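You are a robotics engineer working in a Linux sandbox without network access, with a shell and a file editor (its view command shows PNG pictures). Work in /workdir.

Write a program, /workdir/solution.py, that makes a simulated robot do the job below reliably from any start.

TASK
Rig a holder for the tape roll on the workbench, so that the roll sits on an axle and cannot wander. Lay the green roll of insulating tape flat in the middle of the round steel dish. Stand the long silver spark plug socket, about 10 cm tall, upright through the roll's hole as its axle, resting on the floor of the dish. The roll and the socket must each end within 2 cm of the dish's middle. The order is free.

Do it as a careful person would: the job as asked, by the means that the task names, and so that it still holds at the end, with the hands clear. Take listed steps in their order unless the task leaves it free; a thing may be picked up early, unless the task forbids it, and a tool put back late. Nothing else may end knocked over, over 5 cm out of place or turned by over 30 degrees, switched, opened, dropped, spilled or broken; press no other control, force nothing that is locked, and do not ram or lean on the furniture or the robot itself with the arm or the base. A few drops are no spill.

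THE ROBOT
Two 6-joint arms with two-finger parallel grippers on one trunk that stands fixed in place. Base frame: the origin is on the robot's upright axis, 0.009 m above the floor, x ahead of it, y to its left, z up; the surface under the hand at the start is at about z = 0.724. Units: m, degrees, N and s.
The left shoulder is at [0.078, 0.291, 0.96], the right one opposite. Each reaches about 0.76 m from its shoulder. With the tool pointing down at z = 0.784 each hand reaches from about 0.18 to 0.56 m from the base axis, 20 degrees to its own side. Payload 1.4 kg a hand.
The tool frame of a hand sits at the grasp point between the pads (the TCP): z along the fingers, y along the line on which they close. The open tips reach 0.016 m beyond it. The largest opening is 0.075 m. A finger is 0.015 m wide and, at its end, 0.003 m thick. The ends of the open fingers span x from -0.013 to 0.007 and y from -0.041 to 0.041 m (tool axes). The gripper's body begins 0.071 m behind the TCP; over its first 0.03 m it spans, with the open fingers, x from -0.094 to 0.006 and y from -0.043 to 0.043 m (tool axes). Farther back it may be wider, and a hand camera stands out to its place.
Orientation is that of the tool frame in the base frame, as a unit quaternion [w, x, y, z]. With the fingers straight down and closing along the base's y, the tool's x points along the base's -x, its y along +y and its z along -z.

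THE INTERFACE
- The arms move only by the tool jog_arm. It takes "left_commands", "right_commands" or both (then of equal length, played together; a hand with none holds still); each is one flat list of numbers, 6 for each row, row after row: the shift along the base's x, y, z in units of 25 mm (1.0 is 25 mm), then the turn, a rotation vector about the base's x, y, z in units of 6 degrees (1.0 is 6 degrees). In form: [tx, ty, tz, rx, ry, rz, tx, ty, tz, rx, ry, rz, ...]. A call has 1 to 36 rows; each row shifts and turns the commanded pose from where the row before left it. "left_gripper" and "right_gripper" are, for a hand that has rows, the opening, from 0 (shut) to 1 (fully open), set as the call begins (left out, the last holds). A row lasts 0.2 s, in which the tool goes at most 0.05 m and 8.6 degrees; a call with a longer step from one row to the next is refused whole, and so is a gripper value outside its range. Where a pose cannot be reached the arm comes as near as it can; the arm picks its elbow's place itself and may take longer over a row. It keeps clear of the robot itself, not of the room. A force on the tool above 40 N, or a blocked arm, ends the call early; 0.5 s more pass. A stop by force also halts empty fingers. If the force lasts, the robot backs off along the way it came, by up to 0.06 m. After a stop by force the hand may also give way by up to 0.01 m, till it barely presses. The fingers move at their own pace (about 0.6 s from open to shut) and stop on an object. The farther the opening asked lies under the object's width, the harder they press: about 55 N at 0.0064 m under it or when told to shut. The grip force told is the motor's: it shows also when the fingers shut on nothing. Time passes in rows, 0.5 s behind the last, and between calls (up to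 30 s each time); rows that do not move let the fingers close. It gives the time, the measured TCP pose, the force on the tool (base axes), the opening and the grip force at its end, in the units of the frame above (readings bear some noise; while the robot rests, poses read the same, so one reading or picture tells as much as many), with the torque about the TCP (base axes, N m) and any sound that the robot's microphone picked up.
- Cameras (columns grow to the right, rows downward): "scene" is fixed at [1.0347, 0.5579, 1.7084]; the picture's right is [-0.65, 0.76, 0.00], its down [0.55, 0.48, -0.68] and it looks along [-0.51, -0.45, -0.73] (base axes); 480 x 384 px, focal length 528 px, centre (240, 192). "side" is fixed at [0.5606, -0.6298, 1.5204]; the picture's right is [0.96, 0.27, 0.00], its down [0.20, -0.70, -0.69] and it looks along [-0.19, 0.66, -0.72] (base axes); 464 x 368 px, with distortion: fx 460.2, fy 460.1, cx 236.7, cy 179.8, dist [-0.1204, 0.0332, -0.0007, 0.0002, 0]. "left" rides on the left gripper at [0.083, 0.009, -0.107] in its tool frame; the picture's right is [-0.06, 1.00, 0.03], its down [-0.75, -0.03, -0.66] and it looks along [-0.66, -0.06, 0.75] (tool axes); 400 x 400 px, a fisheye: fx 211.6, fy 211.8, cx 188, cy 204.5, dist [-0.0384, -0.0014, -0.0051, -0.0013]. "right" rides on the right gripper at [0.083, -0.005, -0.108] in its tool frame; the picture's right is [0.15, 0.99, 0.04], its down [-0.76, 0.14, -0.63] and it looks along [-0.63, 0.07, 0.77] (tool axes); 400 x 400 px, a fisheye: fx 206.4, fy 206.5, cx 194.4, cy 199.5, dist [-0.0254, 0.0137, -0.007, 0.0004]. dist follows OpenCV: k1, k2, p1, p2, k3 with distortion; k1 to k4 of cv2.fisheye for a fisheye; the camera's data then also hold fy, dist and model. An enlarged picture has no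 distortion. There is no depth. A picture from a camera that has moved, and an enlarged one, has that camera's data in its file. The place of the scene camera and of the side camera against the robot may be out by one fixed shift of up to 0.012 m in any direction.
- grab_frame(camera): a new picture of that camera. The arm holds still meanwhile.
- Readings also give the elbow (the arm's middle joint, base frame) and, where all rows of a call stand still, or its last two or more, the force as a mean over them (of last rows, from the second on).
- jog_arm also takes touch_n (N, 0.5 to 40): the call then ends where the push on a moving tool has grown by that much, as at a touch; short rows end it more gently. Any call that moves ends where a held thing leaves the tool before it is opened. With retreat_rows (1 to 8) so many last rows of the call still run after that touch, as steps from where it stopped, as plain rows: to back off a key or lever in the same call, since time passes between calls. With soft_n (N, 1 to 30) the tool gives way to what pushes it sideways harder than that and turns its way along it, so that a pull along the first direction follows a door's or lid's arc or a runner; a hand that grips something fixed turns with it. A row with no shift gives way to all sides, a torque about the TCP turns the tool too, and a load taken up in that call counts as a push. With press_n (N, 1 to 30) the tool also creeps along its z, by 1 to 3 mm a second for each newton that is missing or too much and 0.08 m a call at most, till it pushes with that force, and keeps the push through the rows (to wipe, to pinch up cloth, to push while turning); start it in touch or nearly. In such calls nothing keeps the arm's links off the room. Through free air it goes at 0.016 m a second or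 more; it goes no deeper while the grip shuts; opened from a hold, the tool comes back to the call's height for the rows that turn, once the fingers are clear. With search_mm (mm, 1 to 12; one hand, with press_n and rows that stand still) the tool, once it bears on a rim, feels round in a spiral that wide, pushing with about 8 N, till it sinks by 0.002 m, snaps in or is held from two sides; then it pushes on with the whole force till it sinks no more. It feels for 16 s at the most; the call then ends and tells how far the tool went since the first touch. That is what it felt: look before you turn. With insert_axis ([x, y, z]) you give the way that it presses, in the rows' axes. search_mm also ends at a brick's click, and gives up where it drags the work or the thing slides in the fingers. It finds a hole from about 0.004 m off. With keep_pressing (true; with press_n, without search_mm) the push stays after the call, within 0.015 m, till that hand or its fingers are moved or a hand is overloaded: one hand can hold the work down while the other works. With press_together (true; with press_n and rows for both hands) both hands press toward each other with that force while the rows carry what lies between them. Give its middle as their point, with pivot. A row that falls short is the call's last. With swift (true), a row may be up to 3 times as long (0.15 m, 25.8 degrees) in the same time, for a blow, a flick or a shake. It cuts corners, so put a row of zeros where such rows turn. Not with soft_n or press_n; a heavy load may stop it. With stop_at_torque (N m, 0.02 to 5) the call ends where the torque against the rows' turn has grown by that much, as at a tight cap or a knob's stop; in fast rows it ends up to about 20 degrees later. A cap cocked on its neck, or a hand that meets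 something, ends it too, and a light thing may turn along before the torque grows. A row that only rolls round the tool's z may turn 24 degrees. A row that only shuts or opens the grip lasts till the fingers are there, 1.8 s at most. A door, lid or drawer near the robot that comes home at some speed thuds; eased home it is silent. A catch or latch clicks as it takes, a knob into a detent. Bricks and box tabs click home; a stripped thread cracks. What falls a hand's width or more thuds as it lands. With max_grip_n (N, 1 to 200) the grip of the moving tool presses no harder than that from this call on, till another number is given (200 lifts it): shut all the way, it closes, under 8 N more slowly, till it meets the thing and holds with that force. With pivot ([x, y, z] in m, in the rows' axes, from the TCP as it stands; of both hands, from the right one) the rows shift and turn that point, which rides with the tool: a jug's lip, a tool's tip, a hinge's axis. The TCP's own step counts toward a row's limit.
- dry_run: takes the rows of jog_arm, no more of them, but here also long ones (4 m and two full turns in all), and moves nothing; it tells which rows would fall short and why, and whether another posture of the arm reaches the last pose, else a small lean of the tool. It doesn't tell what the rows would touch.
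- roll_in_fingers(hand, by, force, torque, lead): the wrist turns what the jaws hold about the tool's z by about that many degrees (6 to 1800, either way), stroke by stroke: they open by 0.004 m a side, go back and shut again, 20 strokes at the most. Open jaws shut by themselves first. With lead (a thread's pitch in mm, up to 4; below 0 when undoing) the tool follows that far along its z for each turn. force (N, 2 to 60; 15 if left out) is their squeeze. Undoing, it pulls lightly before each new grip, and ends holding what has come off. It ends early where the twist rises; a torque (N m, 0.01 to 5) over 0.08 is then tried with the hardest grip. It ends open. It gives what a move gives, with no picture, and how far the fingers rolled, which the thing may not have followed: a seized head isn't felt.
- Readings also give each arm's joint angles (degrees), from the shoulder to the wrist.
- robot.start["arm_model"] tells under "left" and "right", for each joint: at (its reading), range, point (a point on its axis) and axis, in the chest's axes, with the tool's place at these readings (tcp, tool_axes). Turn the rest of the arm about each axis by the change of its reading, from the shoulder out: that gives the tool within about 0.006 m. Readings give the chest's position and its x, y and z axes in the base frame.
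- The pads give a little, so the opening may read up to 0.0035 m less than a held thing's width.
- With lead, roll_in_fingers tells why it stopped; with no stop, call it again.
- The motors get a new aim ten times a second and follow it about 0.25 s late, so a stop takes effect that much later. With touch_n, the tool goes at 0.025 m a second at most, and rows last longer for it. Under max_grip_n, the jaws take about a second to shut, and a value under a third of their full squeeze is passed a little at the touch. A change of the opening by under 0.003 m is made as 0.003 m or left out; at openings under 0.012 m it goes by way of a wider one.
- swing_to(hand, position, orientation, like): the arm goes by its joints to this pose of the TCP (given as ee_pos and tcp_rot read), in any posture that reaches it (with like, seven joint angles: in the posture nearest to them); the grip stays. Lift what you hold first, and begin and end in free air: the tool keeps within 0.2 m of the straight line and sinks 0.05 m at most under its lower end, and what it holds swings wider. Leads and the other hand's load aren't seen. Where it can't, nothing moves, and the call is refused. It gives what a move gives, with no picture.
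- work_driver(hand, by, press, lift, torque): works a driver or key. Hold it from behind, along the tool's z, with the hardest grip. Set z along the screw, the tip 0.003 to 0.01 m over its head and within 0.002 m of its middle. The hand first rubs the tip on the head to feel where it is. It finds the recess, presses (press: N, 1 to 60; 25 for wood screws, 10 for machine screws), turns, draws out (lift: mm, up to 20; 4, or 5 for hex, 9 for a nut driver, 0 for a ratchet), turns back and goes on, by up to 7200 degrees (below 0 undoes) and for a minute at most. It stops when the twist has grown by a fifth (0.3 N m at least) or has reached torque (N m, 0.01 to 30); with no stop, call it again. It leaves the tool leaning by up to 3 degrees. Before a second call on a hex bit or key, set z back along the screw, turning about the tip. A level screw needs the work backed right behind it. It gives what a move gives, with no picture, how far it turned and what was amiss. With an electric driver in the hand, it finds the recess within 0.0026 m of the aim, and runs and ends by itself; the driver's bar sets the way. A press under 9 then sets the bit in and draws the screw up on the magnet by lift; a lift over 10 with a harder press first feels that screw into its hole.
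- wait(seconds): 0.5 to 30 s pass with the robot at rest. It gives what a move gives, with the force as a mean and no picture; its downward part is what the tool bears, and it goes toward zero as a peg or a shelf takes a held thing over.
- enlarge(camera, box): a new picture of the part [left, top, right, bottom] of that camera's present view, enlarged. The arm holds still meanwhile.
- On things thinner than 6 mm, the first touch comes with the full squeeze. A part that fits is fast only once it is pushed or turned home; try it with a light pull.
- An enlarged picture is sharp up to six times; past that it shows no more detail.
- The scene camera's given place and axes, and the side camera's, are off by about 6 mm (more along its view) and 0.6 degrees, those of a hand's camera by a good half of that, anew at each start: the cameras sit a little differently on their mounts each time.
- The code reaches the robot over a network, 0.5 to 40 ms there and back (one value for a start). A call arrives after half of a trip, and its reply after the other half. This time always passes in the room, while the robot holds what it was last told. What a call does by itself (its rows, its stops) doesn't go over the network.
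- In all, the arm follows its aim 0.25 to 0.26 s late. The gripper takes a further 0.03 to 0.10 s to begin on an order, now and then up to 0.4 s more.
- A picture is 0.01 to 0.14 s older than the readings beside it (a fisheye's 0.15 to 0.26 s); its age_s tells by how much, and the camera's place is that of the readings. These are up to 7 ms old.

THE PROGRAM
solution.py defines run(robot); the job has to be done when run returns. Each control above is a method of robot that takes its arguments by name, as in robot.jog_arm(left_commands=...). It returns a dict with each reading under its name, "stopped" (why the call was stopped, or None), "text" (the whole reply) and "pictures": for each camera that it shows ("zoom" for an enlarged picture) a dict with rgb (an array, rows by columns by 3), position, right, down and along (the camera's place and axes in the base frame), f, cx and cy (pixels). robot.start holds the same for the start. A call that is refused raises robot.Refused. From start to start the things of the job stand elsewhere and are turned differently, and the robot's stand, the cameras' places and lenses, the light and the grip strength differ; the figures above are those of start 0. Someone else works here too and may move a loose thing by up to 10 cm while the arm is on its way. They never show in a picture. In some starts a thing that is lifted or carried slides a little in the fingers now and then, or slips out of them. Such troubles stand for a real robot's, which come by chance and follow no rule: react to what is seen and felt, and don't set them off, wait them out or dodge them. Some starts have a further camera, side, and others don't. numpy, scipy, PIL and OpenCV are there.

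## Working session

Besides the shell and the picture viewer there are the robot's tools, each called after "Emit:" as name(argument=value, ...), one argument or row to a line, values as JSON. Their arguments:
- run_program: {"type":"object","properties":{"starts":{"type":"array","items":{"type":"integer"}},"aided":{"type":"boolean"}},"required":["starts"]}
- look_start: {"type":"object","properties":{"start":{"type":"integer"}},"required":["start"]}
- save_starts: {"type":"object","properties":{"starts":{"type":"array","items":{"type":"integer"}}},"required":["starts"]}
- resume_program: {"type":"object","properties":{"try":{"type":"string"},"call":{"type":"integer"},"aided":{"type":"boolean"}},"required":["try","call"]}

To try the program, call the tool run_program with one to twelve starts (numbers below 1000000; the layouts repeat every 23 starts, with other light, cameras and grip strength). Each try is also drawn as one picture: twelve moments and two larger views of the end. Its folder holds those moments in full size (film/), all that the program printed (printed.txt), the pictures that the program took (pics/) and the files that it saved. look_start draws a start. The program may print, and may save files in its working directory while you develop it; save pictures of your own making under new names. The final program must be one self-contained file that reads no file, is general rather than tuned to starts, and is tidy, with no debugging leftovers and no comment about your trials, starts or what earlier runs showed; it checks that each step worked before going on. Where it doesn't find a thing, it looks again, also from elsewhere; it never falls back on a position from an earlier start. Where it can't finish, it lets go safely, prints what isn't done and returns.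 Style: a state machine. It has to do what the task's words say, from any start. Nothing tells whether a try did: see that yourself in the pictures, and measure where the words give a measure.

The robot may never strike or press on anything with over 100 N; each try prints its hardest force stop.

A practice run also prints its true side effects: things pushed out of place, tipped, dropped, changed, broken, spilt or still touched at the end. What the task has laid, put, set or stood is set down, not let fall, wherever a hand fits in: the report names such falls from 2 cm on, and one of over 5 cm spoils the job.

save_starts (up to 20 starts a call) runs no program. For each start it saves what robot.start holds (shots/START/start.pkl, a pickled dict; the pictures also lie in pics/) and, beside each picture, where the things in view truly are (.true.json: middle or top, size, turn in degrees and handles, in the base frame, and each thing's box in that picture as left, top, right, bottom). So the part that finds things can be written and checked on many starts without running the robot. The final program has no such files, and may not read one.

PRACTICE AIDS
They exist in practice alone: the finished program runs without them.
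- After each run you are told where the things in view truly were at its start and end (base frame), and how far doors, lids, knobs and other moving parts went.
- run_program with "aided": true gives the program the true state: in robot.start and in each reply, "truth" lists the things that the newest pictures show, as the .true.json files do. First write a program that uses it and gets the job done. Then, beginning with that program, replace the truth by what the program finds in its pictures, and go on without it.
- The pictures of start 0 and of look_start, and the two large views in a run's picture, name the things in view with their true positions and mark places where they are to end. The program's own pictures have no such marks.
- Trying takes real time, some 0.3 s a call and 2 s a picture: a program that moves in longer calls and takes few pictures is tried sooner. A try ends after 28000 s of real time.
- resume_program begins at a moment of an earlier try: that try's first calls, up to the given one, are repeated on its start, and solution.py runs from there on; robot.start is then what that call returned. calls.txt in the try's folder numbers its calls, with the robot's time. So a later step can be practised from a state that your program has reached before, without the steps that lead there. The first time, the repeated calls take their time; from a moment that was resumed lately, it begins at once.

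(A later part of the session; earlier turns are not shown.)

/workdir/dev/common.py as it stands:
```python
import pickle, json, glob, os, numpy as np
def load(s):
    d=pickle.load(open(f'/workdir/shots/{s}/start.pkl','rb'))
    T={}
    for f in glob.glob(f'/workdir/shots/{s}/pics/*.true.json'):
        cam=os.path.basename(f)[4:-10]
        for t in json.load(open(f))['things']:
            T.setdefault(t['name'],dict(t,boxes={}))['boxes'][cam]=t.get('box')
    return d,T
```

```bash
cd /workdir/dev; cat > mont.py <<'E'
from common import *
import cv2,sys
def mont(starts,out):
    rows=[]
    for s in starts:
        d,T=load(s)
        ims=[]
        for c in ['scene','side','left','right']:
            im=np.zeros((400,480,3),np.uint8)
            if c in d['pictures']:
                r=d['pictures'][c]['rgb']; h,w=min(400,r.shape[0]),min(480,r.shape[1]); im[:h,:w]=r[:h,:w]
            cv2.putText(im,f'{s} {c}',(5,15),0,0.5,(255,255,0),1)
            ims.append(im if c in('scene','side') else im[:,:400])
        rows.append(np.hstack(ims))
    cv2.imwrite(out,np.vstack(rows)[...,::-1])
for i in range(6):
    mont(range(4*i,4*i+4),f'm{i}.png')
print({(c,p['rgb'].shape) for s in range(40) for c,p in load(s)[0]['pictures'].items()})
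print([ (load(s)[0]['pictures']['scene']['f'],load(s)[0]['pictures']['scene'].get('model'),load(s)[0]['pictures']['side']['f']) for s in range(40)])
E
python3 mont.py
```

```text
{('right', (400, 400, 3)), ('left', (400, 400, 3)), ('scene', (384, 480, 3)), ('side', (368, 464, 3))}
[(527.5, None, 460.2), (378.1, None, 460.2), (483.3, None, 474.2), (465.4, None, 318.5), (527.5, None, 373.4), (527.5, None, 451.2), (454.7, None, 455.7), (462.7, None, 460.2), (527.5, None, 451.2), (506.3, None, 455.7), (479.4, None, 451.2), (515.0, None, 469.5), (417.0, None, 446.7), (516.1, None, 469.7), (502.3, None, 406.8), (489.5, None, 464.8), (424.6, None, 401.1), (502.7, None, 464.8), (527.5, None, 454.9), (527.5, None, 387.4), (504.7, None, 464.8), (527.5, None, 455.7), (473.9, None, 455.7), (501.8, None, 478.9), (378.7, None, 396.7), (393.1, None, 446.7), (527.5, None, 455.7), (411.5, None, 474.2), (527.5, None, 451.2), (527.5, None, 435.4), (437.2, None, 464.8), (345.3, None, 469.5), (471.1, None, 464.8), (500.4, None, 474.2), (434.2, None, 464.8), (527.5, None, 425.6), (527.5, None, 455.7), (527.5, None, 469.5), (527.5, None, 460.2), (527.5, None, 414.6)]
```

View /workdir/dev/m0.png

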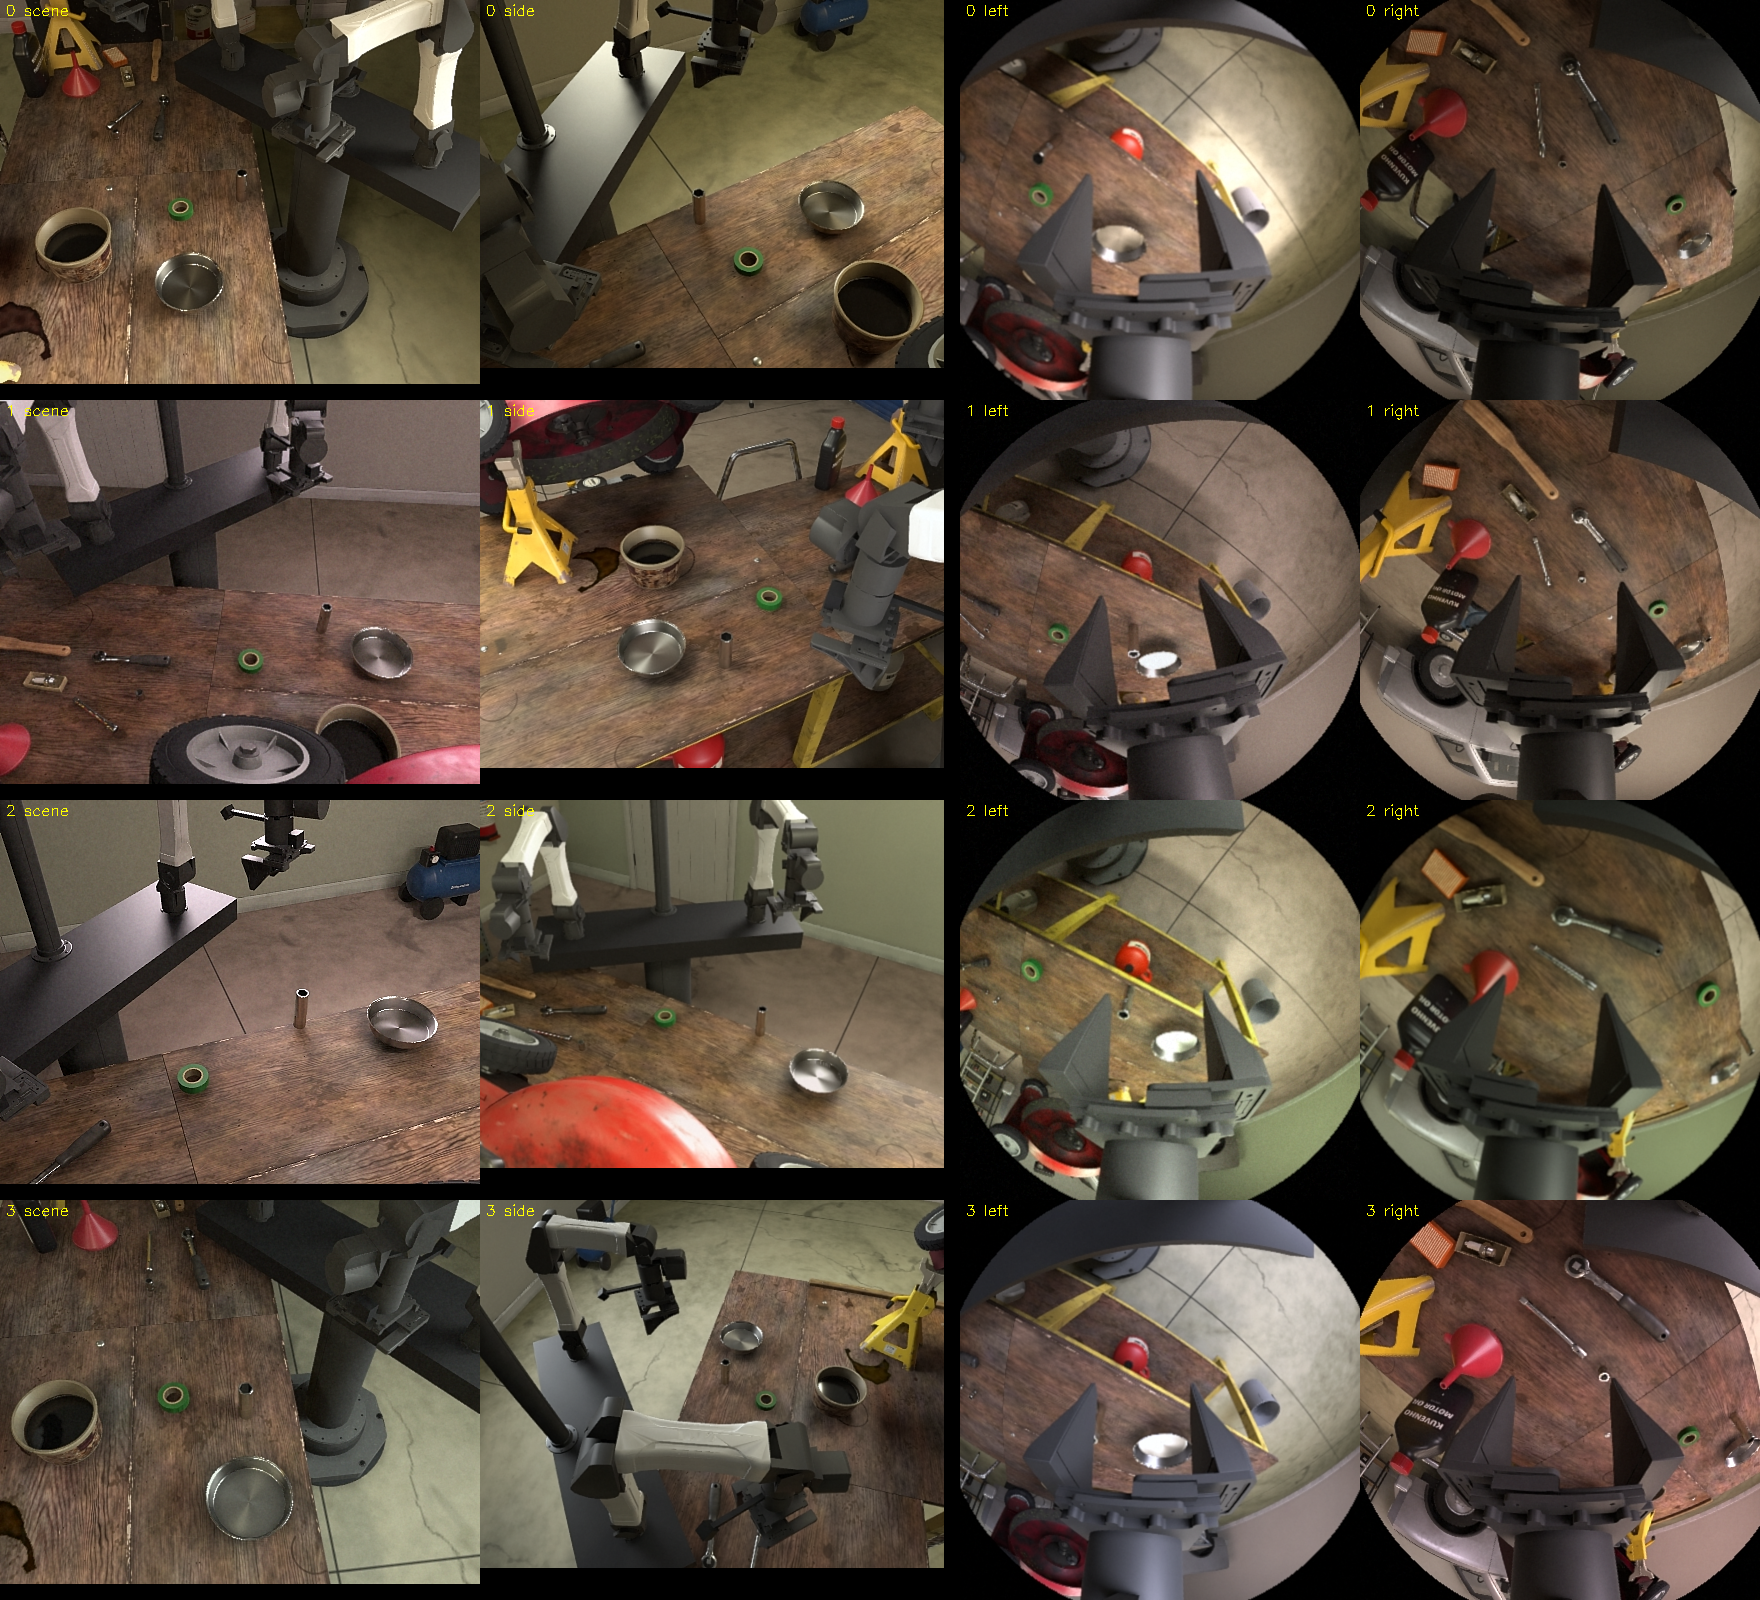

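View /workdir/dev/m1.png

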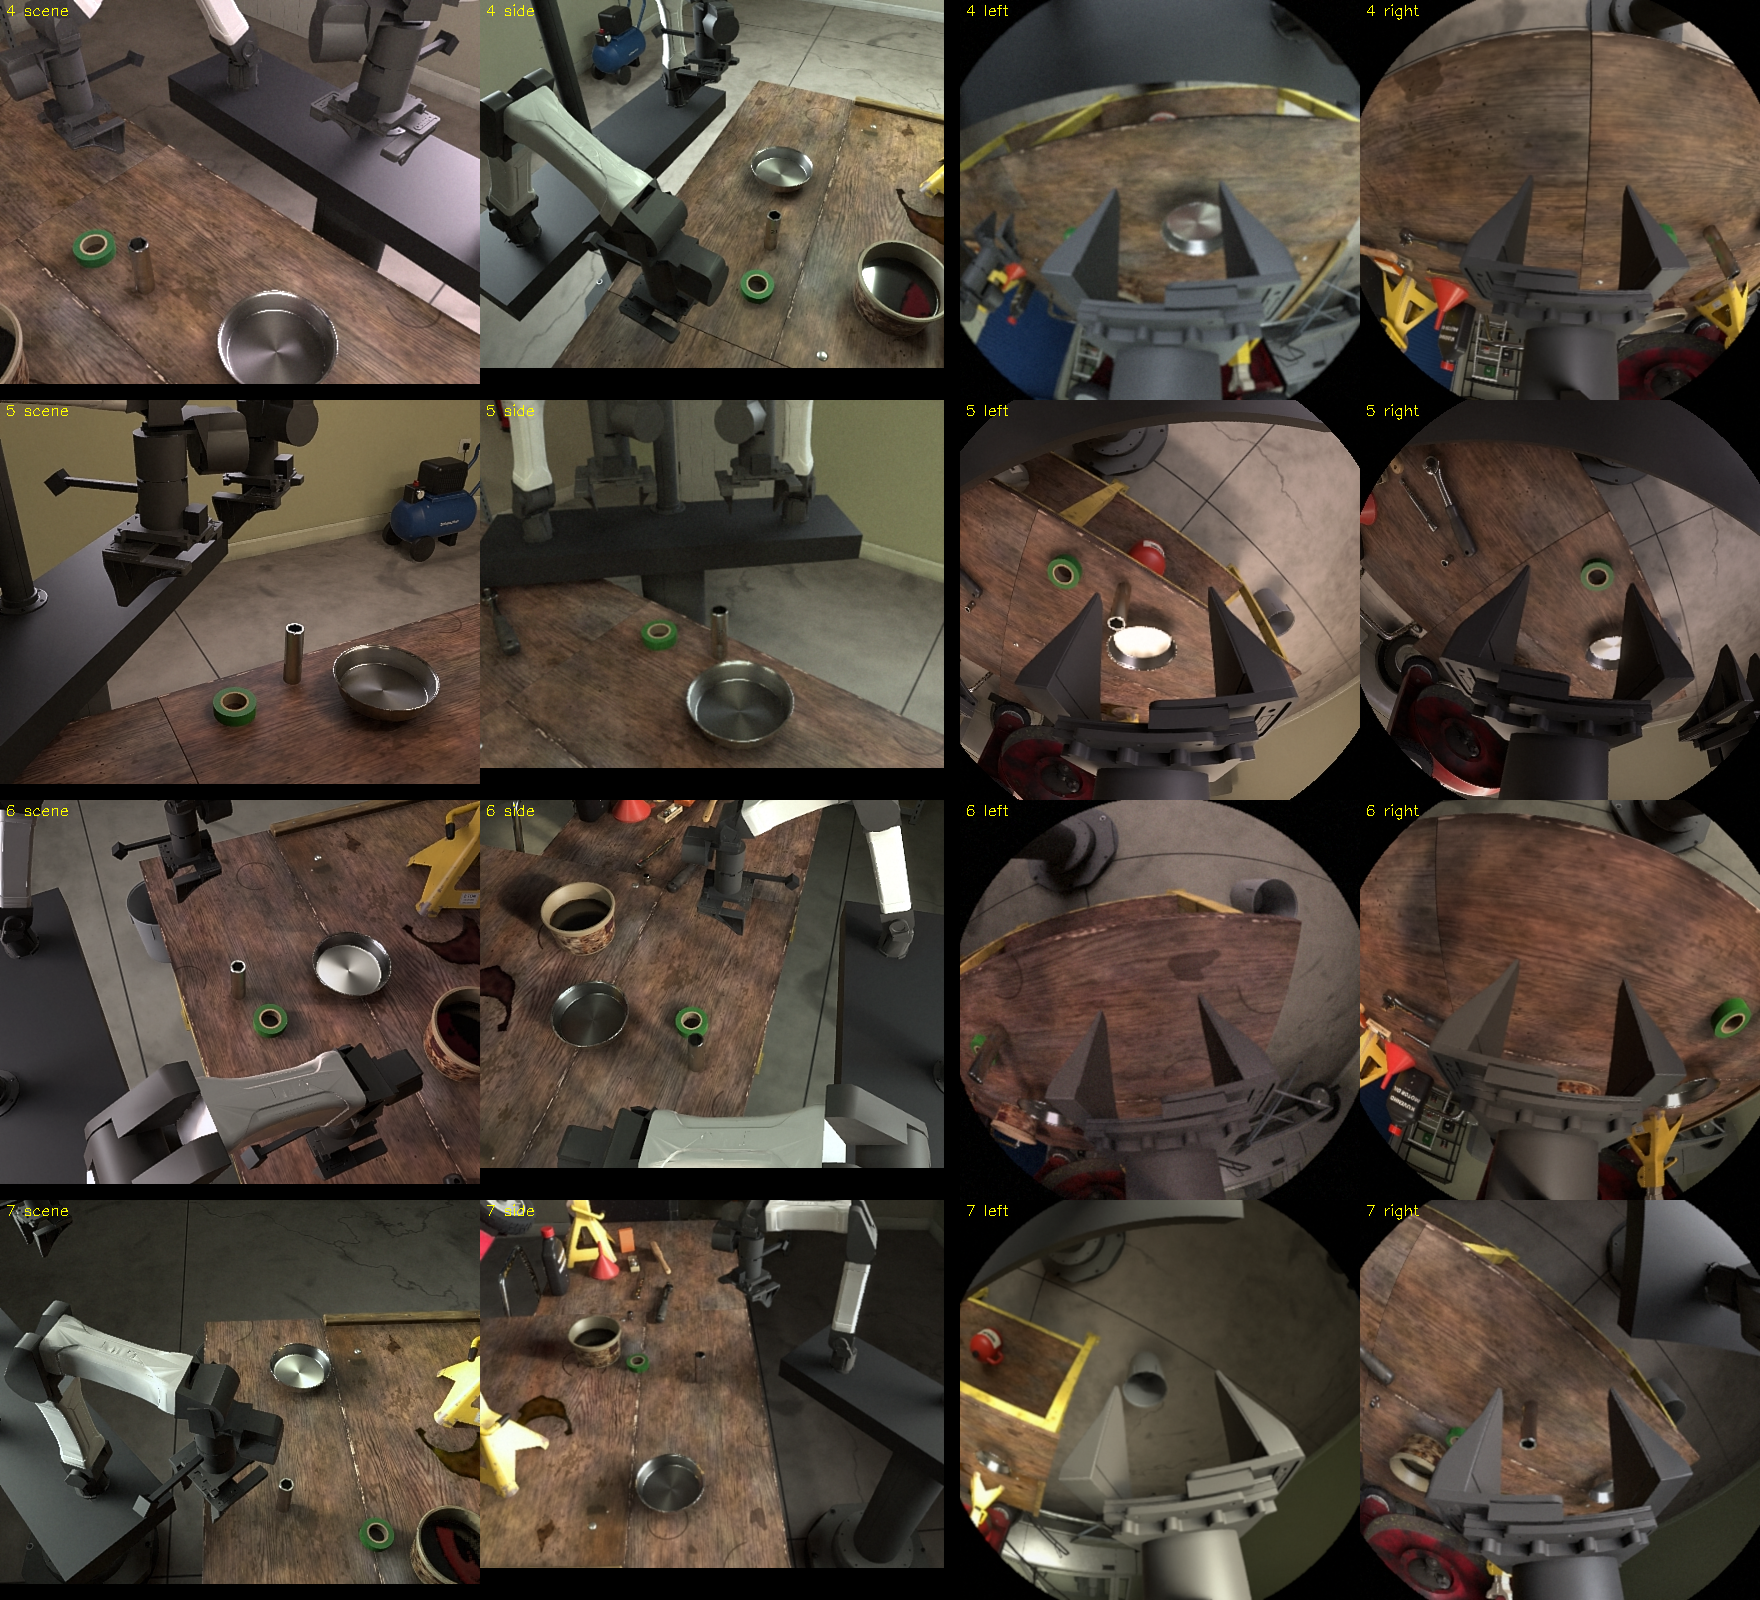

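```bash
cd /workdir/dev; cat > kin.py <<'E'
import numpy as np
from scipy.spatial.transform import Rotation as Rot
def rotvec(v):
    a=np.linalg.norm(v)
    if a<1e-12: return np.eye(3)
    k=v/a; K=np.array([[0,-k[2],k[1]],[k[2],0,-k[0]],[-k[1],k[0],0]])
    return np.eye(3)+np.sin(a)*K+(1-np.cos(a))*K@K
class Arm:
    def __init__(s,start,side):
        m=start['arm_model'][side]; keep=[0,1,3,4,5,6]
        c=np.array(start['chest position'])
        s.at=np.radians(m['at'])[keep]; s.rng=np.radians(m['range'])[keep]
        s.pt=np.array(m['point'])[keep]+c; s.ax=np.array(m['axis'])[keep]; s.ax/=np.linalg.norm(s.ax,axis=1)[:,None]
        s.tcp=np.array(m['tcp'])+c; s.R0=np.array(m['tool_axes']).T
    def fk(s,q):
        R=np.eye(3); t=np.zeros(3); P=[];A=[]
        for i in range(6):
            p=R@s.pt[i]+t; a=R@s.ax[i]; P.append(p);A.append(a)
            D=rotvec(a*(q[i]-s.at[i])); R=D@R; t=D@(t-p)+p
        return R@s.tcp+t,R@s.R0,np.array(P),np.array(A)
    def ik(s,p,R,q0=None,margin=3):
        q=s.at.copy() if q0 is None else q0.copy(); m=np.radians(margin)
        for it in range(80):
            t,Rt,P,A=s.fk(q)
            e=np.r_[p-t,0.2*Rot.from_matrix(R@Rt.T).as_rotvec()]
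            if np.linalg.norm(e)<1e-4: break
            J=np.vstack([np.cross(A,t-P).T,0.2*A.T])
            dq=J.T@np.linalg.solve(J@J.T+1e-4*np.eye(6),e)
            q=np.clip(q+dq*min(1,0.4/np.abs(dq).max()),s.rng[:,0]+m,s.rng[:,1]-m)
        return q,np.linalg.norm(e)
DOWN=np.diag([-1.,1,-1])
def pose(yaw,tilt):
    return rotvec(np.array([0,0,np.radians(yaw)]))@rotvec(np.array([0,-np.radians(tilt),0]))@DOWN
E
cat > reach.py <<'E'
from common import *; from kin import *
d,T=load(0); A=Arm(d,'left')
print(pose(0,30).round(2))
for z in (0.725,0.80):
  print('z',z)
  for tilt in (-75,-60,-45,-30,-15,0,15,25,35,45,55,65):
    row=[]
    for yaw in (0,30,60,90,110,130,150):
        best=0;lo=None;q=None
        for r in np.arange(0.2,0.8,0.01):
            q1,e=A.ik(np.array([0.06+r,0.3,z]),pose(yaw,tilt),q)
            if e<1e-3:
                best=r;q=q1
                if lo is None: lo=r
        row.append('%.2f-%.2f'%(lo or 0,best))
    print(tilt,row)
for s in range(23):
    d,T=load(s)
    print(s,T['insulating tape']['foot_top_z'][0],[(n[:5],[round(float(np.hypot(T[n]['centre'][0]-.06,T[n]['centre'][1]-y)),3) for y in(.3,-.3)]) for n in ['insulating tape','spark plug socket','steel parts dish']])
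E
python3 reach.py
cd /workdir; cat > solution.py <<'E'
import pickle, numpy as np
def run(robot):
    out={'start':robot.start,'z':[]}
    print(robot.start['truth'])
    for cam in ('scene','side'):
        r=robot.grab_frame(camera=cam)
        for t in r['truth']:
            if t['name'] in ('insulating tape','steel parts dish','spark plug socket'):
                p=r['pictures'][cam]
                v=np.array(t['centre'])-p['position']; z=v@p['along']
                u=p['cx']+p['f']*(v@p['right'])/z; w=p['cy']+p['f']*(v@p['down'])/z
                h=max(40,p['f']*max(t['size'])*0.7/z)
                H,W=p['rgb'].shape[:2]
                box=[int(max(0,u-h)),int(max(0,w-h)),int(min(W,u+h)),int(min(H,w+h))]
                e=robot.enlarge(camera=cam,box=box)
                print(box,e['text'],{k:(v if k!='rgb' else v.shape) for k,v in e['pictures']['zoom'].items()})
                out['z'].append((cam,t,e['pictures']['zoom']))
    pickle.dump(out,open('zooms.pkl','wb'))
E
```

```text
[[-0.87  0.    0.5 ]
 [ 0.    1.    0.  ]
 [-0.5   0.   -0.87]]
z 0.725
-75 ['0.00-0.00', '0.00-0.00', '0.20-0.20', '0.20-0.34', '0.20-0.55', '0.20-0.31', '0.20-0.20']
-60 ['0.20-0.20', '0.20-0.22', '0.20-0.29', '0.20-0.44', '0.20-0.56', '0.20-0.35', '0.20-0.22']
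-45 ['0.20-0.28', '0.20-0.30', '0.20-0.37', '0.20-0.48', '0.20-0.57', '0.20-0.38', '0.20-0.21']
-30 ['0.20-0.35', '0.20-0.37', '0.20-0.43', '0.20-0.51', '0.20-0.57', '0.20-0.36', '0.00-0.00']
-15 ['0.20-0.42', '0.20-0.44', '0.20-0.47', '0.20-0.52', '0.20-0.56', '0.20-0.29', '0.00-0.00']
0 ['0.20-0.49', '0.20-0.49', '0.20-0.51', '0.20-0.53', '0.20-0.55', '0.00-0.00', '0.00-0.00']
15 ['0.20-0.55', '0.20-0.55', '0.20-0.54', '0.20-0.53', '0.20-0.53', '0.00-0.00', '0.00-0.00']
25 ['0.20-0.59', '0.20-0.59', '0.20-0.56', '0.20-0.53', '0.51-0.51', '0.00-0.00', '0.00-0.00']
35 ['0.22-0.63', '0.21-0.62', '0.20-0.58', '0.20-0.52', '0.00-0.00', '0.00-0.00', '0.00-0.00']
45 ['0.26-0.67', '0.23-0.65', '0.20-0.60', '0.26-0.51', '0.00-0.00', '0.00-0.00', '0.00-0.00']
55 ['0.32-0.70', '0.25-0.68', '0.20-0.61', '0.41-0.49', '0.00-0.00', '0.00-0.00', '0.00-0.00']
65 ['0.41-0.72', '0.33-0.70', '0.20-0.63', '0.00-0.00', '0.00-0.00', '0.00-0.00', '0.00-0.00']
z 0.8
-75 ['0.00-0.00', '0.00-0.00', '0.00-0.00', '0.20-0.32', '0.20-0.57', '0.20-0.31', '0.20-0.21']
-60 ['0.00-0.00', '0.20-0.20', '0.20-0.26', '0.20-0.44', '0.20-0.57', '0.20-0.35', '0.00-0.00']
-45 ['0.20-0.25', '0.20-0.27', '0.20-0.35', '0.20-0.49', '0.20-0.57', '0.20-0.38', '0.00-0.00']
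-30 ['0.20-0.33', '0.20-0.35', '0.20-0.41', '0.20-0.51', '0.20-0.57', '0.20-0.36', '0.00-0.00']
-15 ['0.20-0.41', '0.20-0.42', '0.20-0.46', '0.20-0.52', '0.20-0.56', '0.20-0.29', '0.00-0.00']
0 ['0.20-0.48', '0.20-0.49', '0.20-0.50', '0.20-0.52', '0.20-0.54', '0.00-0.00', '0.00-0.00']
15 ['0.20-0.55', '0.20-0.54', '0.20-0.54', '0.20-0.52', '0.20-0.51', '0.00-0.00', '0.00-0.00']
25 ['0.20-0.59', '0.20-0.58', '0.20-0.56', '0.20-0.52', '0.00-0.00', '0.00-0.00', '0.00-0.00']
35 ['0.20-0.63', '0.20-0.62', '0.20-0.58', '0.20-0.52', '0.00-0.00', '0.00-0.00', '0.00-0.00']
45 ['0.25-0.67', '0.22-0.65', '0.20-0.59', '0.26-0.50', '0.00-0.00', '0.00-0.00', '0.00-0.00']
55 ['0.29-0.70', '0.26-0.68', '0.20-0.61', '0.41-0.48', '0.00-0.00', '0.00-0.00', '0.00-0.00']
65 ['0.32-0.73', '0.28-0.71', '0.20-0.63', '0.00-0.00', '0.00-0.00', '0.00-0.00', '0.00-0.00']
0 0.724 [('insul', [0.581, 0.457]), ('spark', [0.431, 0.396]), ('steel', [0.605, 0.67])]
1 0.709 [('insul', [0.671, 0.489]), ('spark', [0.575, 0.604]), ('steel', [0.694, 0.749])]
2 0.734 [('insul', [0.468, 0.409]), ('spark', [0.424, 0.661]), ('steel', [0.605, 0.863])]
3 0.778 [('insul', [0.634, 0.537]), ('spark', [0.492, 0.537]), ('steel', [0.567, 0.728])]
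4 0.803 [('insul', [0.654, 0.499]), ('spark', [0.567, 0.528]), ('steel', [0.413, 0.625])]
5 0.78 [('insul', [0.459, 0.404]), ('spark', [0.437, 0.518]), ('steel', [0.558, 0.632])]
6 0.802 [('insul', [0.531, 0.472]), ('spark', [0.454, 0.502]), ('steel', [0.678, 0.666])]
7 0.784 [('insul', [1.115, 0.582]), ('spark', [0.92, 0.391]), ('steel', [0.867, 0.576])]
8 0.792 [('insul', [0.446, 0.707]), ('spark', [0.35, 0.755]), ('steel', [0.488, 0.893])]
9 0.778 [('insul', [0.532, 0.379]), ('spark', [0.486, 0.542]), ('steel', [0.667, 0.727])]
10 0.797 [('insul', [0.731, 0.691]), ('spark', [0.4, 0.54]), ('steel', [0.525, 0.678])]
11 0.71 [('insul', [0.248, 0.539]), ('spark', [0.2, 0.675]), ('steel', [0.522, 0.954])]
12 0.818 [('insul', [0.543, 0.6]), ('spark', [0.477, 0.743]), ('steel', [0.465, 0.896])]
13 0.699 [('insul', [0.479, 0.582]), ('spark', [0.562, 0.604]), ('steel', [0.648, 0.756])]
14 0.705 [('insul', [0.686, 0.472]), ('spark', [0.545, 0.526]), ('steel', [0.51, 0.678])]
15 0.698 [('insul', [0.399, 0.629]), ('spark', [0.3, 0.708]), ('steel', [0.541, 1.001])]
16 0.743 [('insul', [0.692, 0.447]), ('spark', [0.42, 0.458]), ('steel', [0.469, 0.674])]
17 0.718 [('insul', [0.722, 0.462]), ('spark', [0.579, 0.609]), ('steel', [0.699, 0.773])]
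18 0.731 [('insul', [0.719, 0.628]), ('spark', [0.488, 0.524]), ('steel', [0.648, 0.791])]
19 0.787 [('insul', [0.891, 0.676]), ('spark', [0.673, 0.488]), ('steel', [0.562, 0.692])]
20 0.746 [('insul', [0.438, 0.41]), ('spark', [0.475, 0.571]), ('steel', [0.688, 0.676])]
21 0.778 [('insul', [0.241, 0.569]), ('spark', [0.231, 0.654]), ('steel', [0.542, 0.994])]
22 0.723 [('insul', [0.578, 0.378]), ('spark', [0.563, 0.544]), ('steel', [0.585, 0.709])]
```

Emit:
run_program(
  starts=[0],
  aided=true,
)

```text
start 0: the program ran to its end; ended at 0 s after 8 calls; force stops 0; side effects: none; picture: runs/003_start0/film.png
truly, at the start (base frame, m): insulating tape middle [0.474, -0.107, 0.733], turned 21.0 degrees; steel parts dish middle [0.619, 0.069, 0.744], turned 29.0 degrees; spark plug socket middle [0.344, -0.024, 0.77], turned -142.0 degrees; ratchet middle [0.262, -0.4, 0.739], turned -139.0 degrees; extension bar middle [0.317, -0.494, 0.733], turned -170.0 degrees; socket middle [0.399, -0.437, 0.737], turned -102.0 degrees; new spark plug middle [0.185, -0.639, 0.735], turned -33.0 degrees; spark plug carton middle [0.19, -0.633, 0.732], turned -123.0 degrees; funnel middle [0.308, -0.717, 0.786], turned -117.0 degrees; lid middle [0.403, -0.803, 0.931], turned -139.0 degrees; wire brush middle [0.081, -0.614, 0.742], turned -135.0 degrees; spare jack stand release lever middle [0.218, -0.823, 0.892], turned to -0.0 degrees (shut 0.0, open 48.0); spare jack stand post middle [0.232, -0.86, 0.918], slid to -0.0 (shut 0.0, open 0.127); new air filter middle [0.145, -0.744, 0.733], turned -106.0 degrees; motor oil bottle middle [0.403, -0.803, 0.831], turned -139.0 degrees; spare jack stand middle [0.233, -0.861, 0.842], turned -126.0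 degrees
truly, at the end (base frame, m): insulating tape middle [0.474, -0.107, 0.733], turned 21.0 degrees; steel parts dish middle [0.619, 0.069, 0.744], turned 29.0 degrees; spark plug socket middle [0.344, -0.024, 0.77], turned -142.0 degrees; ratchet middle [0.262, -0.4, 0.739], turned -139.0 degrees; extension bar middle [0.317, -0.494, 0.733], turned -170.0 degrees; socket middle [0.399, -0.437, 0.737], turned -102.0 degrees; new spark plug middle [0.185, -0.639, 0.735], turned -33.0 degrees; spark plug carton middle [0.19, -0.633, 0.732], turned -123.0 degrees; funnel middle [0.308, -0.717, 0.786], turned -117.0 degrees; lid middle [0.403, -0.803, 0.931], turned -139.0 degrees; wire brush middle [0.081, -0.614, 0.742], turned -135.0 degrees; spare jack stand release lever middle [0.218, -0.823, 0.892], turned to -0.0 degrees (shut 0.0, open 48.0); spare jack stand post middle [0.232, -0.86, 0.918], slid to -0.0 (shut 0.0, open 0.127); new air filter middle [0.145, -0.744, 0.733], turned -106.0 degrees; motor oil bottle middle [0.403, -0.803, 0.831], turned -139.0 degrees; spare jack stand middle [0.233, -0.861, 0.842], turned -126.0 degrees
truly, parts that move: spare jack stand release lever turns from 0 (shut) to 48 (open) degrees: -0 at the start, -0 to -0 on the way, -0 at the end; spare jack stand post slides from 0 (shut) to 127 (open) mm: -0 at the start, -0 to -0 on the way, -0 at the end
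33, -0.861, 0.993]], 'moves': 'slides', 'axis': [0.0, 0.0, 1.0], 'now': -0.0, 'shut_open': [0.0, 0.127]}, {'name': 'new air filter', 'centre': [0.145, -0.744, 0.733], 'size': [0.087, 0.05, 0.019], 'yaw': -106.0, 'tilt': 0, 'foot_top_z': [0.724, 0.743]}, {'name': 'motor oil bottle', 'centre': [0.403, -0.803, 0.831], 'size': [0.113, 0.056, 0.215], 'yaw': -139.0, 'tilt': 0, 'foot_top_z': [0.724, 0.938]}, {'name': 'spare jack stand', 'centre': [0.233, -0.861, 0.842], 'size': [0.177, 0.195, 0.236], 'yaw': -126.0, 'tilt': 0, 'foot_top_z': [0.724, 0.96]}]
[144, 166, 224, 246] 4.80 times; it has an f, cx and cy of its own {'position': array([1.0347, 0.5579, 1.7084]), 'right': array([-0.6543,  0.7562,  0.    ]), 'down': array([ 0.5539,  0.4792, -0.6808]), 'along': array([-0.5149, -0.4455, -0.7324]), 'f': 2532.1, 'cx': 508.8, 'cy': 124.8, 'age_s': 0.033, 'rgb': (384, 480, 3)}
[147, 233, 241, 328] 4.04 times; it has an f, cx and cy of its own {'position': array([1.0347, 0.5579, 1.7084]), 'right': array([-0.6543,  0.7562,  0.    ]), 'down': array([ 0.5539,  0.4792, -0.6808]), 'along': array([-0.5149, -0.4455, -0.7324]), 'f': 2132.3, 'cx': 425.9, 'cy': -165.7, 'age_s': 0.043, 'rgb': (384, 480, 3)}
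[204, 142, 284, 222] 4.80 times; it has an f, cx and cy of its own {'position': array([1.0347, 0.5579, 1.7084]), 'right': array([-0.6543,  0.7562,  0.    ]), 'down': array([ 0.5539,  0.4792, -0.6808]), 'along': array([-0.5149, -0.4455, -0.7324]), 'f': 2532.1, 'cx': 220.8, 'cy': 240.0, 'age_s': 0.029, 'rgb': (384, 480, 3)}
[225, 220, 305, 300] 4.60 times; it has an f, cx and cy of its own {'position': array([ 0.5606, -0.6298,  1.5204]), 'right': array([0.962 , 0.2729, 0.    ]), 'down': array([ 0.1973, -0.6955, -0.6909]), 'along': array([-0.1885,  0.6647, -0.7229]), 'f': 2115.0, 'cx': 100.2, 'cy': -185.2, 'age_s': 0.027, 'rgb': (374, 464, 3)}
[302, 161, 394, 253] 4.00 times; it has an f, cx and cy of its own {'position': array([ 0.5606, -0.6298,  1.5204]), 'right': array([0.962 , 0.2729, 0.    ]), 'down': array([ 0.1973, -0.6955, -0.6909]), 'along': array([-0.1885,  0.6647, -0.7229]), 'f': 1838.5, 'cx': -218.5, 'cy': 75.9, 'age_s': 0.037, 'rgb': (374, 464, 3)}
[176, 165, 256, 245] 4.65 times; it has an f, cx and cy of its own {'position': array([ 0.5606, -0.6298,  1.5204]), 'right': array([0.962 , 0.2729, 0.    ]), 'down': array([ 0.1973, -0.6955, -0.6909]), 'along': array([-0.1885,  0.6647, -0.7229]), 'f': 2140.2, 'cx': 328.6, 'cy': 68.9, 'age_s': 0.023, 'rgb': (374, 464, 3)}
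```

```bash
cd /workdir; ls -R runs/003_start0; cat runs/003_start0/calls.txt; cd dev; cat > tile.py <<'E'
import cv2,numpy as np,sys
def tile(ims,out,cols=3,size=None,labels=None):
    h=max(i.shape[0] for i in ims); w=max(i.shape[1] for i in ims)
    rows=(len(ims)+cols-1)//cols
    M=np.zeros((rows*h,cols*w,3),np.uint8)
    for k,i in enumerate(ims):
        if i.ndim==2: i=np.dstack([i]*3)
        y,x=k//cols*h,k%cols*w
        M[y:y+i.shape[0],x:x+i.shape[1]]=i
        if labels: cv2.putText(M,str(labels[k]),(x+4,y+14),0,0.5,(255,255,0),1)
    if size: M=cv2.resize(M,None,fx=size,fy=size,interpolation=cv2.INTER_AREA)
    cv2.imwrite(out,M[...,::-1])
if __name__=='__main__':
    fs=sys.argv[3:]
    tile([cv2.imread(f)[...,::-1] for f in fs],sys.argv[1],int(sys.argv[2]),labels=[f.split('/')[-1][:-4] for f in fs])
E
python3 tile.py t.png 3 ../runs/003_start0/pics/*zoom*.png
```

```text
runs/003_start0:
calls.txt
film
film.png
pics
printed.txt
solution.py
zooms.pkl

runs/003_start0/film:
00_0s.png
01_0s.png
02_0s.png
03_0s.png
04_0s.png
05_0s.png
06_0s.png
07_0s.png
08_0s.png
09_0s.png
10_0s.png
11_0s.png

runs/003_start0/pics:
000_left.json
000_left.png
000_right.json
000_right.png
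000_scene.json
000_scene.png
000_side.json
000_side.png
001_scene.json
001_scene.png
002_zoom.json
002_zoom.png
003_zoom.json
003_zoom.png
004_zoom.json
004_zoom.png
005_side.json
005_side.png
006_zoom.json
006_zoom.png
007_zoom.json
007_zoom.png
008_zoom.json
008_zoom.png
1 0.0 s grab_frame
2 0.0 s enlarge
3 0.0 s enlarge
4 0.1 s enlarge
5 0.1 s grab_frame
6 0.1 s enlarge
7 0.1 s enlarge
8 0.1 s enlarge
```

View /workdir/dev/t.png

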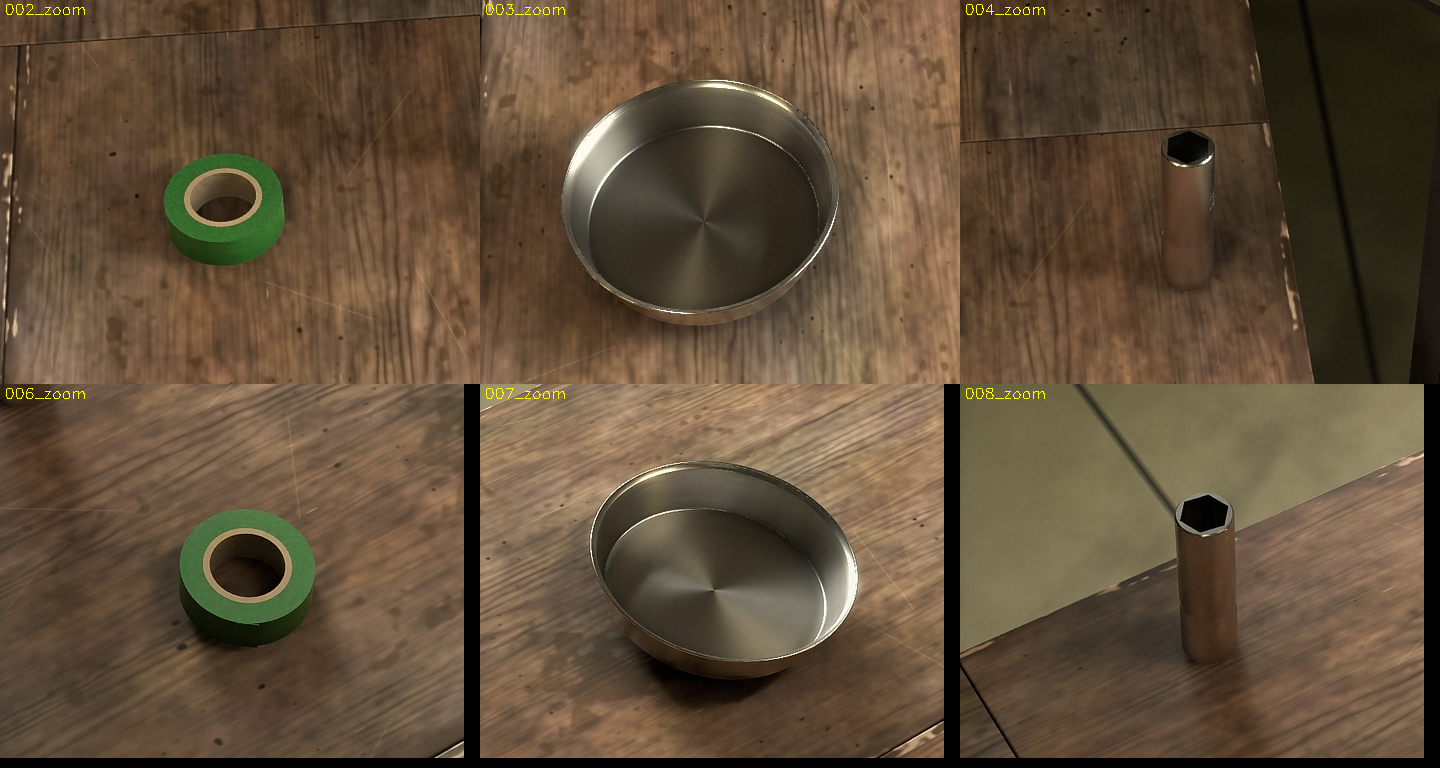

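```bash
cd /workdir; cat dev/kin.py > solution.py; cat >> solution.py <<'E'
import pickle
def quatR(q): return Rot.from_quat([q[1],q[2],q[3],q[0]]).as_matrix()
class H:
    def __init__(s,robot,side):
        s.r=robot; s.side=side; s.last=robot.start; s.cp=s.p.copy(); s.cR=s.R.copy(); s.arm=Arm(robot.start,side)
    @property
    def p(s): return np.array(s.last[s.side+'_ee_pos'])
    @property
    def R(s): return quatR(s.last[s.side+'_tcp_rot'])
    def go(s,p,R,v=0.025,still=0,**kw):
        dp=p-s.cp; dr=np.degrees(Rot.from_matrix(R@s.cR.T).as_rotvec())
        n=int(max(1,np.ceil(np.linalg.norm(dp)/v),np.ceil(np.linalg.norm(dr)/6)))
        rows=[list(dp/n/0.025)+list(dr/n/6)]*n+[[0]*6]*still
        if 'grip' in kw: kw[s.side+'_gripper']=kw.pop('grip')
        s.last=s.r.jog_arm(**{s.side+'_commands':[float(x) for r in rows for x in r]},**kw)
        s.cp=p.copy(); s.cR=R.copy()
        print('cmd',p.round(4),'err mm',((s.p-p)*1000).round(1),'deg',np.degrees(Rot.from_matrix(s.R@R.T).as_rotvec()).round(1),s.last['stopped'],s.last[s.side+'_contact_force'],s.last[s.side+'_opening'])
def zoom(robot,cam,p,c,half):
    v=np.array(c)-p['position']; z=v@p['along']; x=v@p['right']/z; y=v@p['down']/z
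    if p.get('model')=='fisheye':
        r=np.hypot(x,y); k=np.arctan(r)/r; x*=k;y*=k
    u=p['cx']+p['f']*x; w=p['cy']+p['f']*y
    h=max(33,p['f']*half/np.linalg.norm(v)); Hh,W=p['rgb'].shape[:2]
    u=np.clip(u,h,W-h); w=np.clip(w,h,Hh-h)
    return robot.enlarge(camera=cam,box=[int(u-h),int(w-h),int(u+h),int(w+h)])
def run(robot):
    T={t['name']:t for t in robot.start['truth']}
    h=H(robot,'left'); log=[]
    s=np.array(T['spark plug socket']['centre']); top=T['spark plug socket']['foot_top_z'][1]
    d=np.array(T['steel parts dish']['centre'])
    yaw=np.degrees(np.arctan2(s[1]-.3,s[0]-.06))
    R=pose(yaw,55)
    g=np.r_[s[:2],top-0.015]
    h.go(g+[0,0,0.08],R)
    print(h.last['text'],list(h.last['pictures']) if 'pictures' in h.last else None)
    h.go(g+[0,0,0.08],R)
    for k in range(1,6): h.go(g+[0,0.002*k,0.08],R)
    for k in range(4,-1,-1): h.go(g+[0,0.002*k,0.08],R)
    for k in range(1,6): h.go(g+[0.002*k,0,0.08],R)
    for k in range(4,-1,-1): h.go(g+[0.002*k,0,0.08],R)
    for k in range(1,6): h.go(g+[0,0,0.08-0.004*k],R)
    def look(c):
        f=robot.grab_frame(camera='left'); log.append((h.last,f))
        log.append((h.last,zoom(robot,'left',f['pictures']['left'],c,0.08)))
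        for cam in('scene','side'): log.append((h.last,zoom(robot,cam,robot.start['pictures'][cam],h.p-0.04*h.R[:,2],0.15)))
    look(s)
    h.go(g+[0,0,0.03]-0.02*R[:,2],R)
    look(s)
    print(robot.dry_run(left_commands=[8,0,0,0,0,0]))
    pickle.dump(log,open('log.pkl','wb'))
E
```

```text
(no output)
```

Emit:
run_program(
  starts=[17],
  aided=true,
)

```text
start 17: the program ran to its end; ended at 23 s after 37 calls; force stops 0; side effects: none; picture: runs/004_start17/film.png
truly, at the start (base frame, m): insulating tape middle [0.52, -0.257, 0.727], turned -142.0 degrees; steel parts dish middle [0.727, 0.09, 0.738], turned 130.0 degrees; spark plug socket middle [0.572, 0.03, 0.763], turned 117.0 degrees; ratchet middle [0.347, -0.379, 0.733], turned -130.0 degrees; extension bar middle [0.376, -0.5, 0.727], turned -172.0 degrees; new spark plug middle [0.222, -0.63, 0.729], turned -32.0 degrees; spark plug carton middle [0.226, -0.623, 0.726], turned -122.0 degrees; funnel middle [0.366, -0.643, 0.776], turned -103.0 degrees; socket middle [0.445, -0.411, 0.731], turned -135.0 degrees; lid middle [0.41, -0.761, 0.92], turned -150.0 degrees; wire brush middle [0.154, -0.64, 0.736], turned -129.0 degrees; spare jack stand release lever middle [0.28, -0.808, 0.881], turned to -0.0 degrees (shut 0.0, open 48.0); new air filter middle [0.202, -0.711, 0.727], turned 41.0 degrees; motor oil bottle middle [0.41, -0.761, 0.822], turned -150.0 degrees; spare jack stand post middle [0.294, -0.844, 0.906], slid to -0.0 (shut 0.0, open 0.124); spare jack stand middle [0.295, -0.844, 0.833], turned -125.0 degrees
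truly, at the end (base frame, m): insulating tape middle [0.52, -0.257, 0.727], turned -142.0 degrees; steel parts dish middle [0.727, 0.09, 0.738], turned 130.0 degrees; spark plug socket middle [0.572, 0.03, 0.763], turned 117.0 degrees; ratchet middle [0.347, -0.379, 0.733], turned -130.0 degrees; plastic tub middle [0.763, -0.16, 0.762], turned 176.0 degrees; extension bar middle [0.376, -0.5, 0.727], turned -172.0 degrees; new spark plug middle [0.222, -0.63, 0.729], turned -32.0 degrees; spark plug carton middle [0.226, -0.623, 0.726], turned -122.0 degrees; funnel middle [0.366, -0.643, 0.776], turned -103.0 degrees; socket middle [0.445, -0.411, 0.731], turned -135.0 degrees; lid middle [0.41, -0.761, 0.92], turned -150.0 degrees; wire brush middle [0.154, -0.64, 0.736], turned -129.0 degrees; spare jack stand release lever middle [0.28, -0.808, 0.881], turned to -0.0 degrees (shut 0.0, open 48.0); new air filter middle [0.202, -0.711, 0.727], turned 41.0 degrees; motor oil bottle middle [0.41, -0.761, 0.822], turned -150.0 degrees; spare jack stand post middle [0.294, -0.844, 0.906], slid to -0.0 (shut 0.0, open 0.124)
truly, parts that move: spare jack stand release lever turns from 0 (shut) to 48 (open) degrees: -0 at the start, -0 to -0 on the way, -0 at the end; spare jack stand post slides from 0 (shut) to 124 (open) mm: -0 at the start, -0 to -0 on the way, -0 at the end
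2, -0.257, 0.727], 'size': [0.058, 0.058, 0.018], 'yaw': -142.0, 'tilt': 0, 'foot_top_z': [0.718, 0.736]}, {'name': 'steel parts dish', 'centre': [0.727, 0.09, 0.738], 'size': [0.14, 0.137, 0.039], 'yaw': 130.0, 'tilt': 0, 'foot_top_z': [0.718, 0.757]}, {'name': 'spark plug socket', 'centre': [0.572, 0.03, 0.763], 'size': [0.027, 0.026, 0.09], 'yaw': 117.0, 'tilt': 0, 'foot_top_z': [0.718, 0.808]}, {'name': 'ratchet', 'centre': [0.347, -0.379, 0.733], 'size': [0.183, 0.031, 0.03], 'yaw': -130.0, 'tilt': 0, 'foot_top_z': [0.718, 0.748], 'handles': [[0.379, -0.342, 0.729]]}, {'name': 'plastic tub', 'centre': [0.763, -0.16, 0.762], 'size': [0.145, 0.142, 0.089], 'yaw': 176.0, 'tilt': 0, 'foot_top_z': [0.718, 0.807]}, {'name': 'extension bar', 'centre': [0.376, -0.5, 0.727], 'size': [0.142, 0.017, 0.018], 'yaw': -172.0, 'tilt': 0, 'foot_top_z': [0.718, 0.735]}, {'name': 'new spark plug', 'centre': [0.222, -0.63, 0.729], 'size': [0.022, 0.019, 0.047], 'yaw': -32.0, 'tilt': 99, 'foot_top_z': [0.716, 0.742]}, {'name': 'spark plug carton', 'centre': [0.226, -0.623, 0.726], 'size': [0.077, 0.029, 0.017], 'yaw': -122.0, 'tilt': 0, 'foot_top_z': [0.718, 0.734]}, {'name': 'funnel', 'centre': [0.366, -0.643, 0.776], 'size': [0.117, 0.1, 0.116], 'yaw': -103.0, 'tilt': 0, 'foot_top_z': [0.718, 0.834]}, {'name': 'socket', 'centre': [0.445, -0.411, 0.731], 'size': [0.019, 0.017, 0.026], 'yaw': -135.0, 'tilt': 0, 'foot_top_z': [0.718, 0.744]}, {'name': 'lid', 'centre': [0.41, -0.761, 0.92], 'size': [0.037, 0.037, 0.021], 'yaw': -150.0, 'tilt': 0, 'foot_top_z': [0.909, 0.93]}, {'name': 'wire brush', 'centre': [0.154, -0.64, 0.736], 'size': [0.239, 0.027, 0.036], 'yaw': -129.0, 'tilt': 0, 'foot_top_z': [0.718, 0.754], 'handles': [[0.197, -0.587, 0.748]]}, {'name': 'spare jack stand release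 lever', 'centre': [0.28, -0.808, 0.881], 'handles': [[0.24, -0.805, 0.865]], 'moves': 'turns', 'axis': [0.58, 0.81, 0.0], 'pivot': [0.318, -0.861, 0.912], 'now': -0.0, 'shut_open': [0.0, 48.0]}, {'name': 'new air filter', 'centre': [0.202, -0.711, 0.727], 'size': [0.084, 0.049, 0.019], 'yaw': 41.0, 'tilt': 180, 'foot_top_z': [0.718, 0.737]}, {'name': 'motor oil bottle', 'centre': [0.41, -0.761, 0.822], 'size': [0.11, 0.054, 0.209], 'yaw': -150.0, 'tilt': 0, 'foot_top_z': [0.718, 0.927]}, {'name': 'spare jack stand post', 'centre': [0.294, -0.844, 0.906], 'handles': [[0.295, -0.844, 0.98]], 'moves': 'slides', 'axis': [0.0, 0.0, 1.0], 'now': -0.0, 'shut_open': [0.0, 0.124]}], 'pictures': {}}
```

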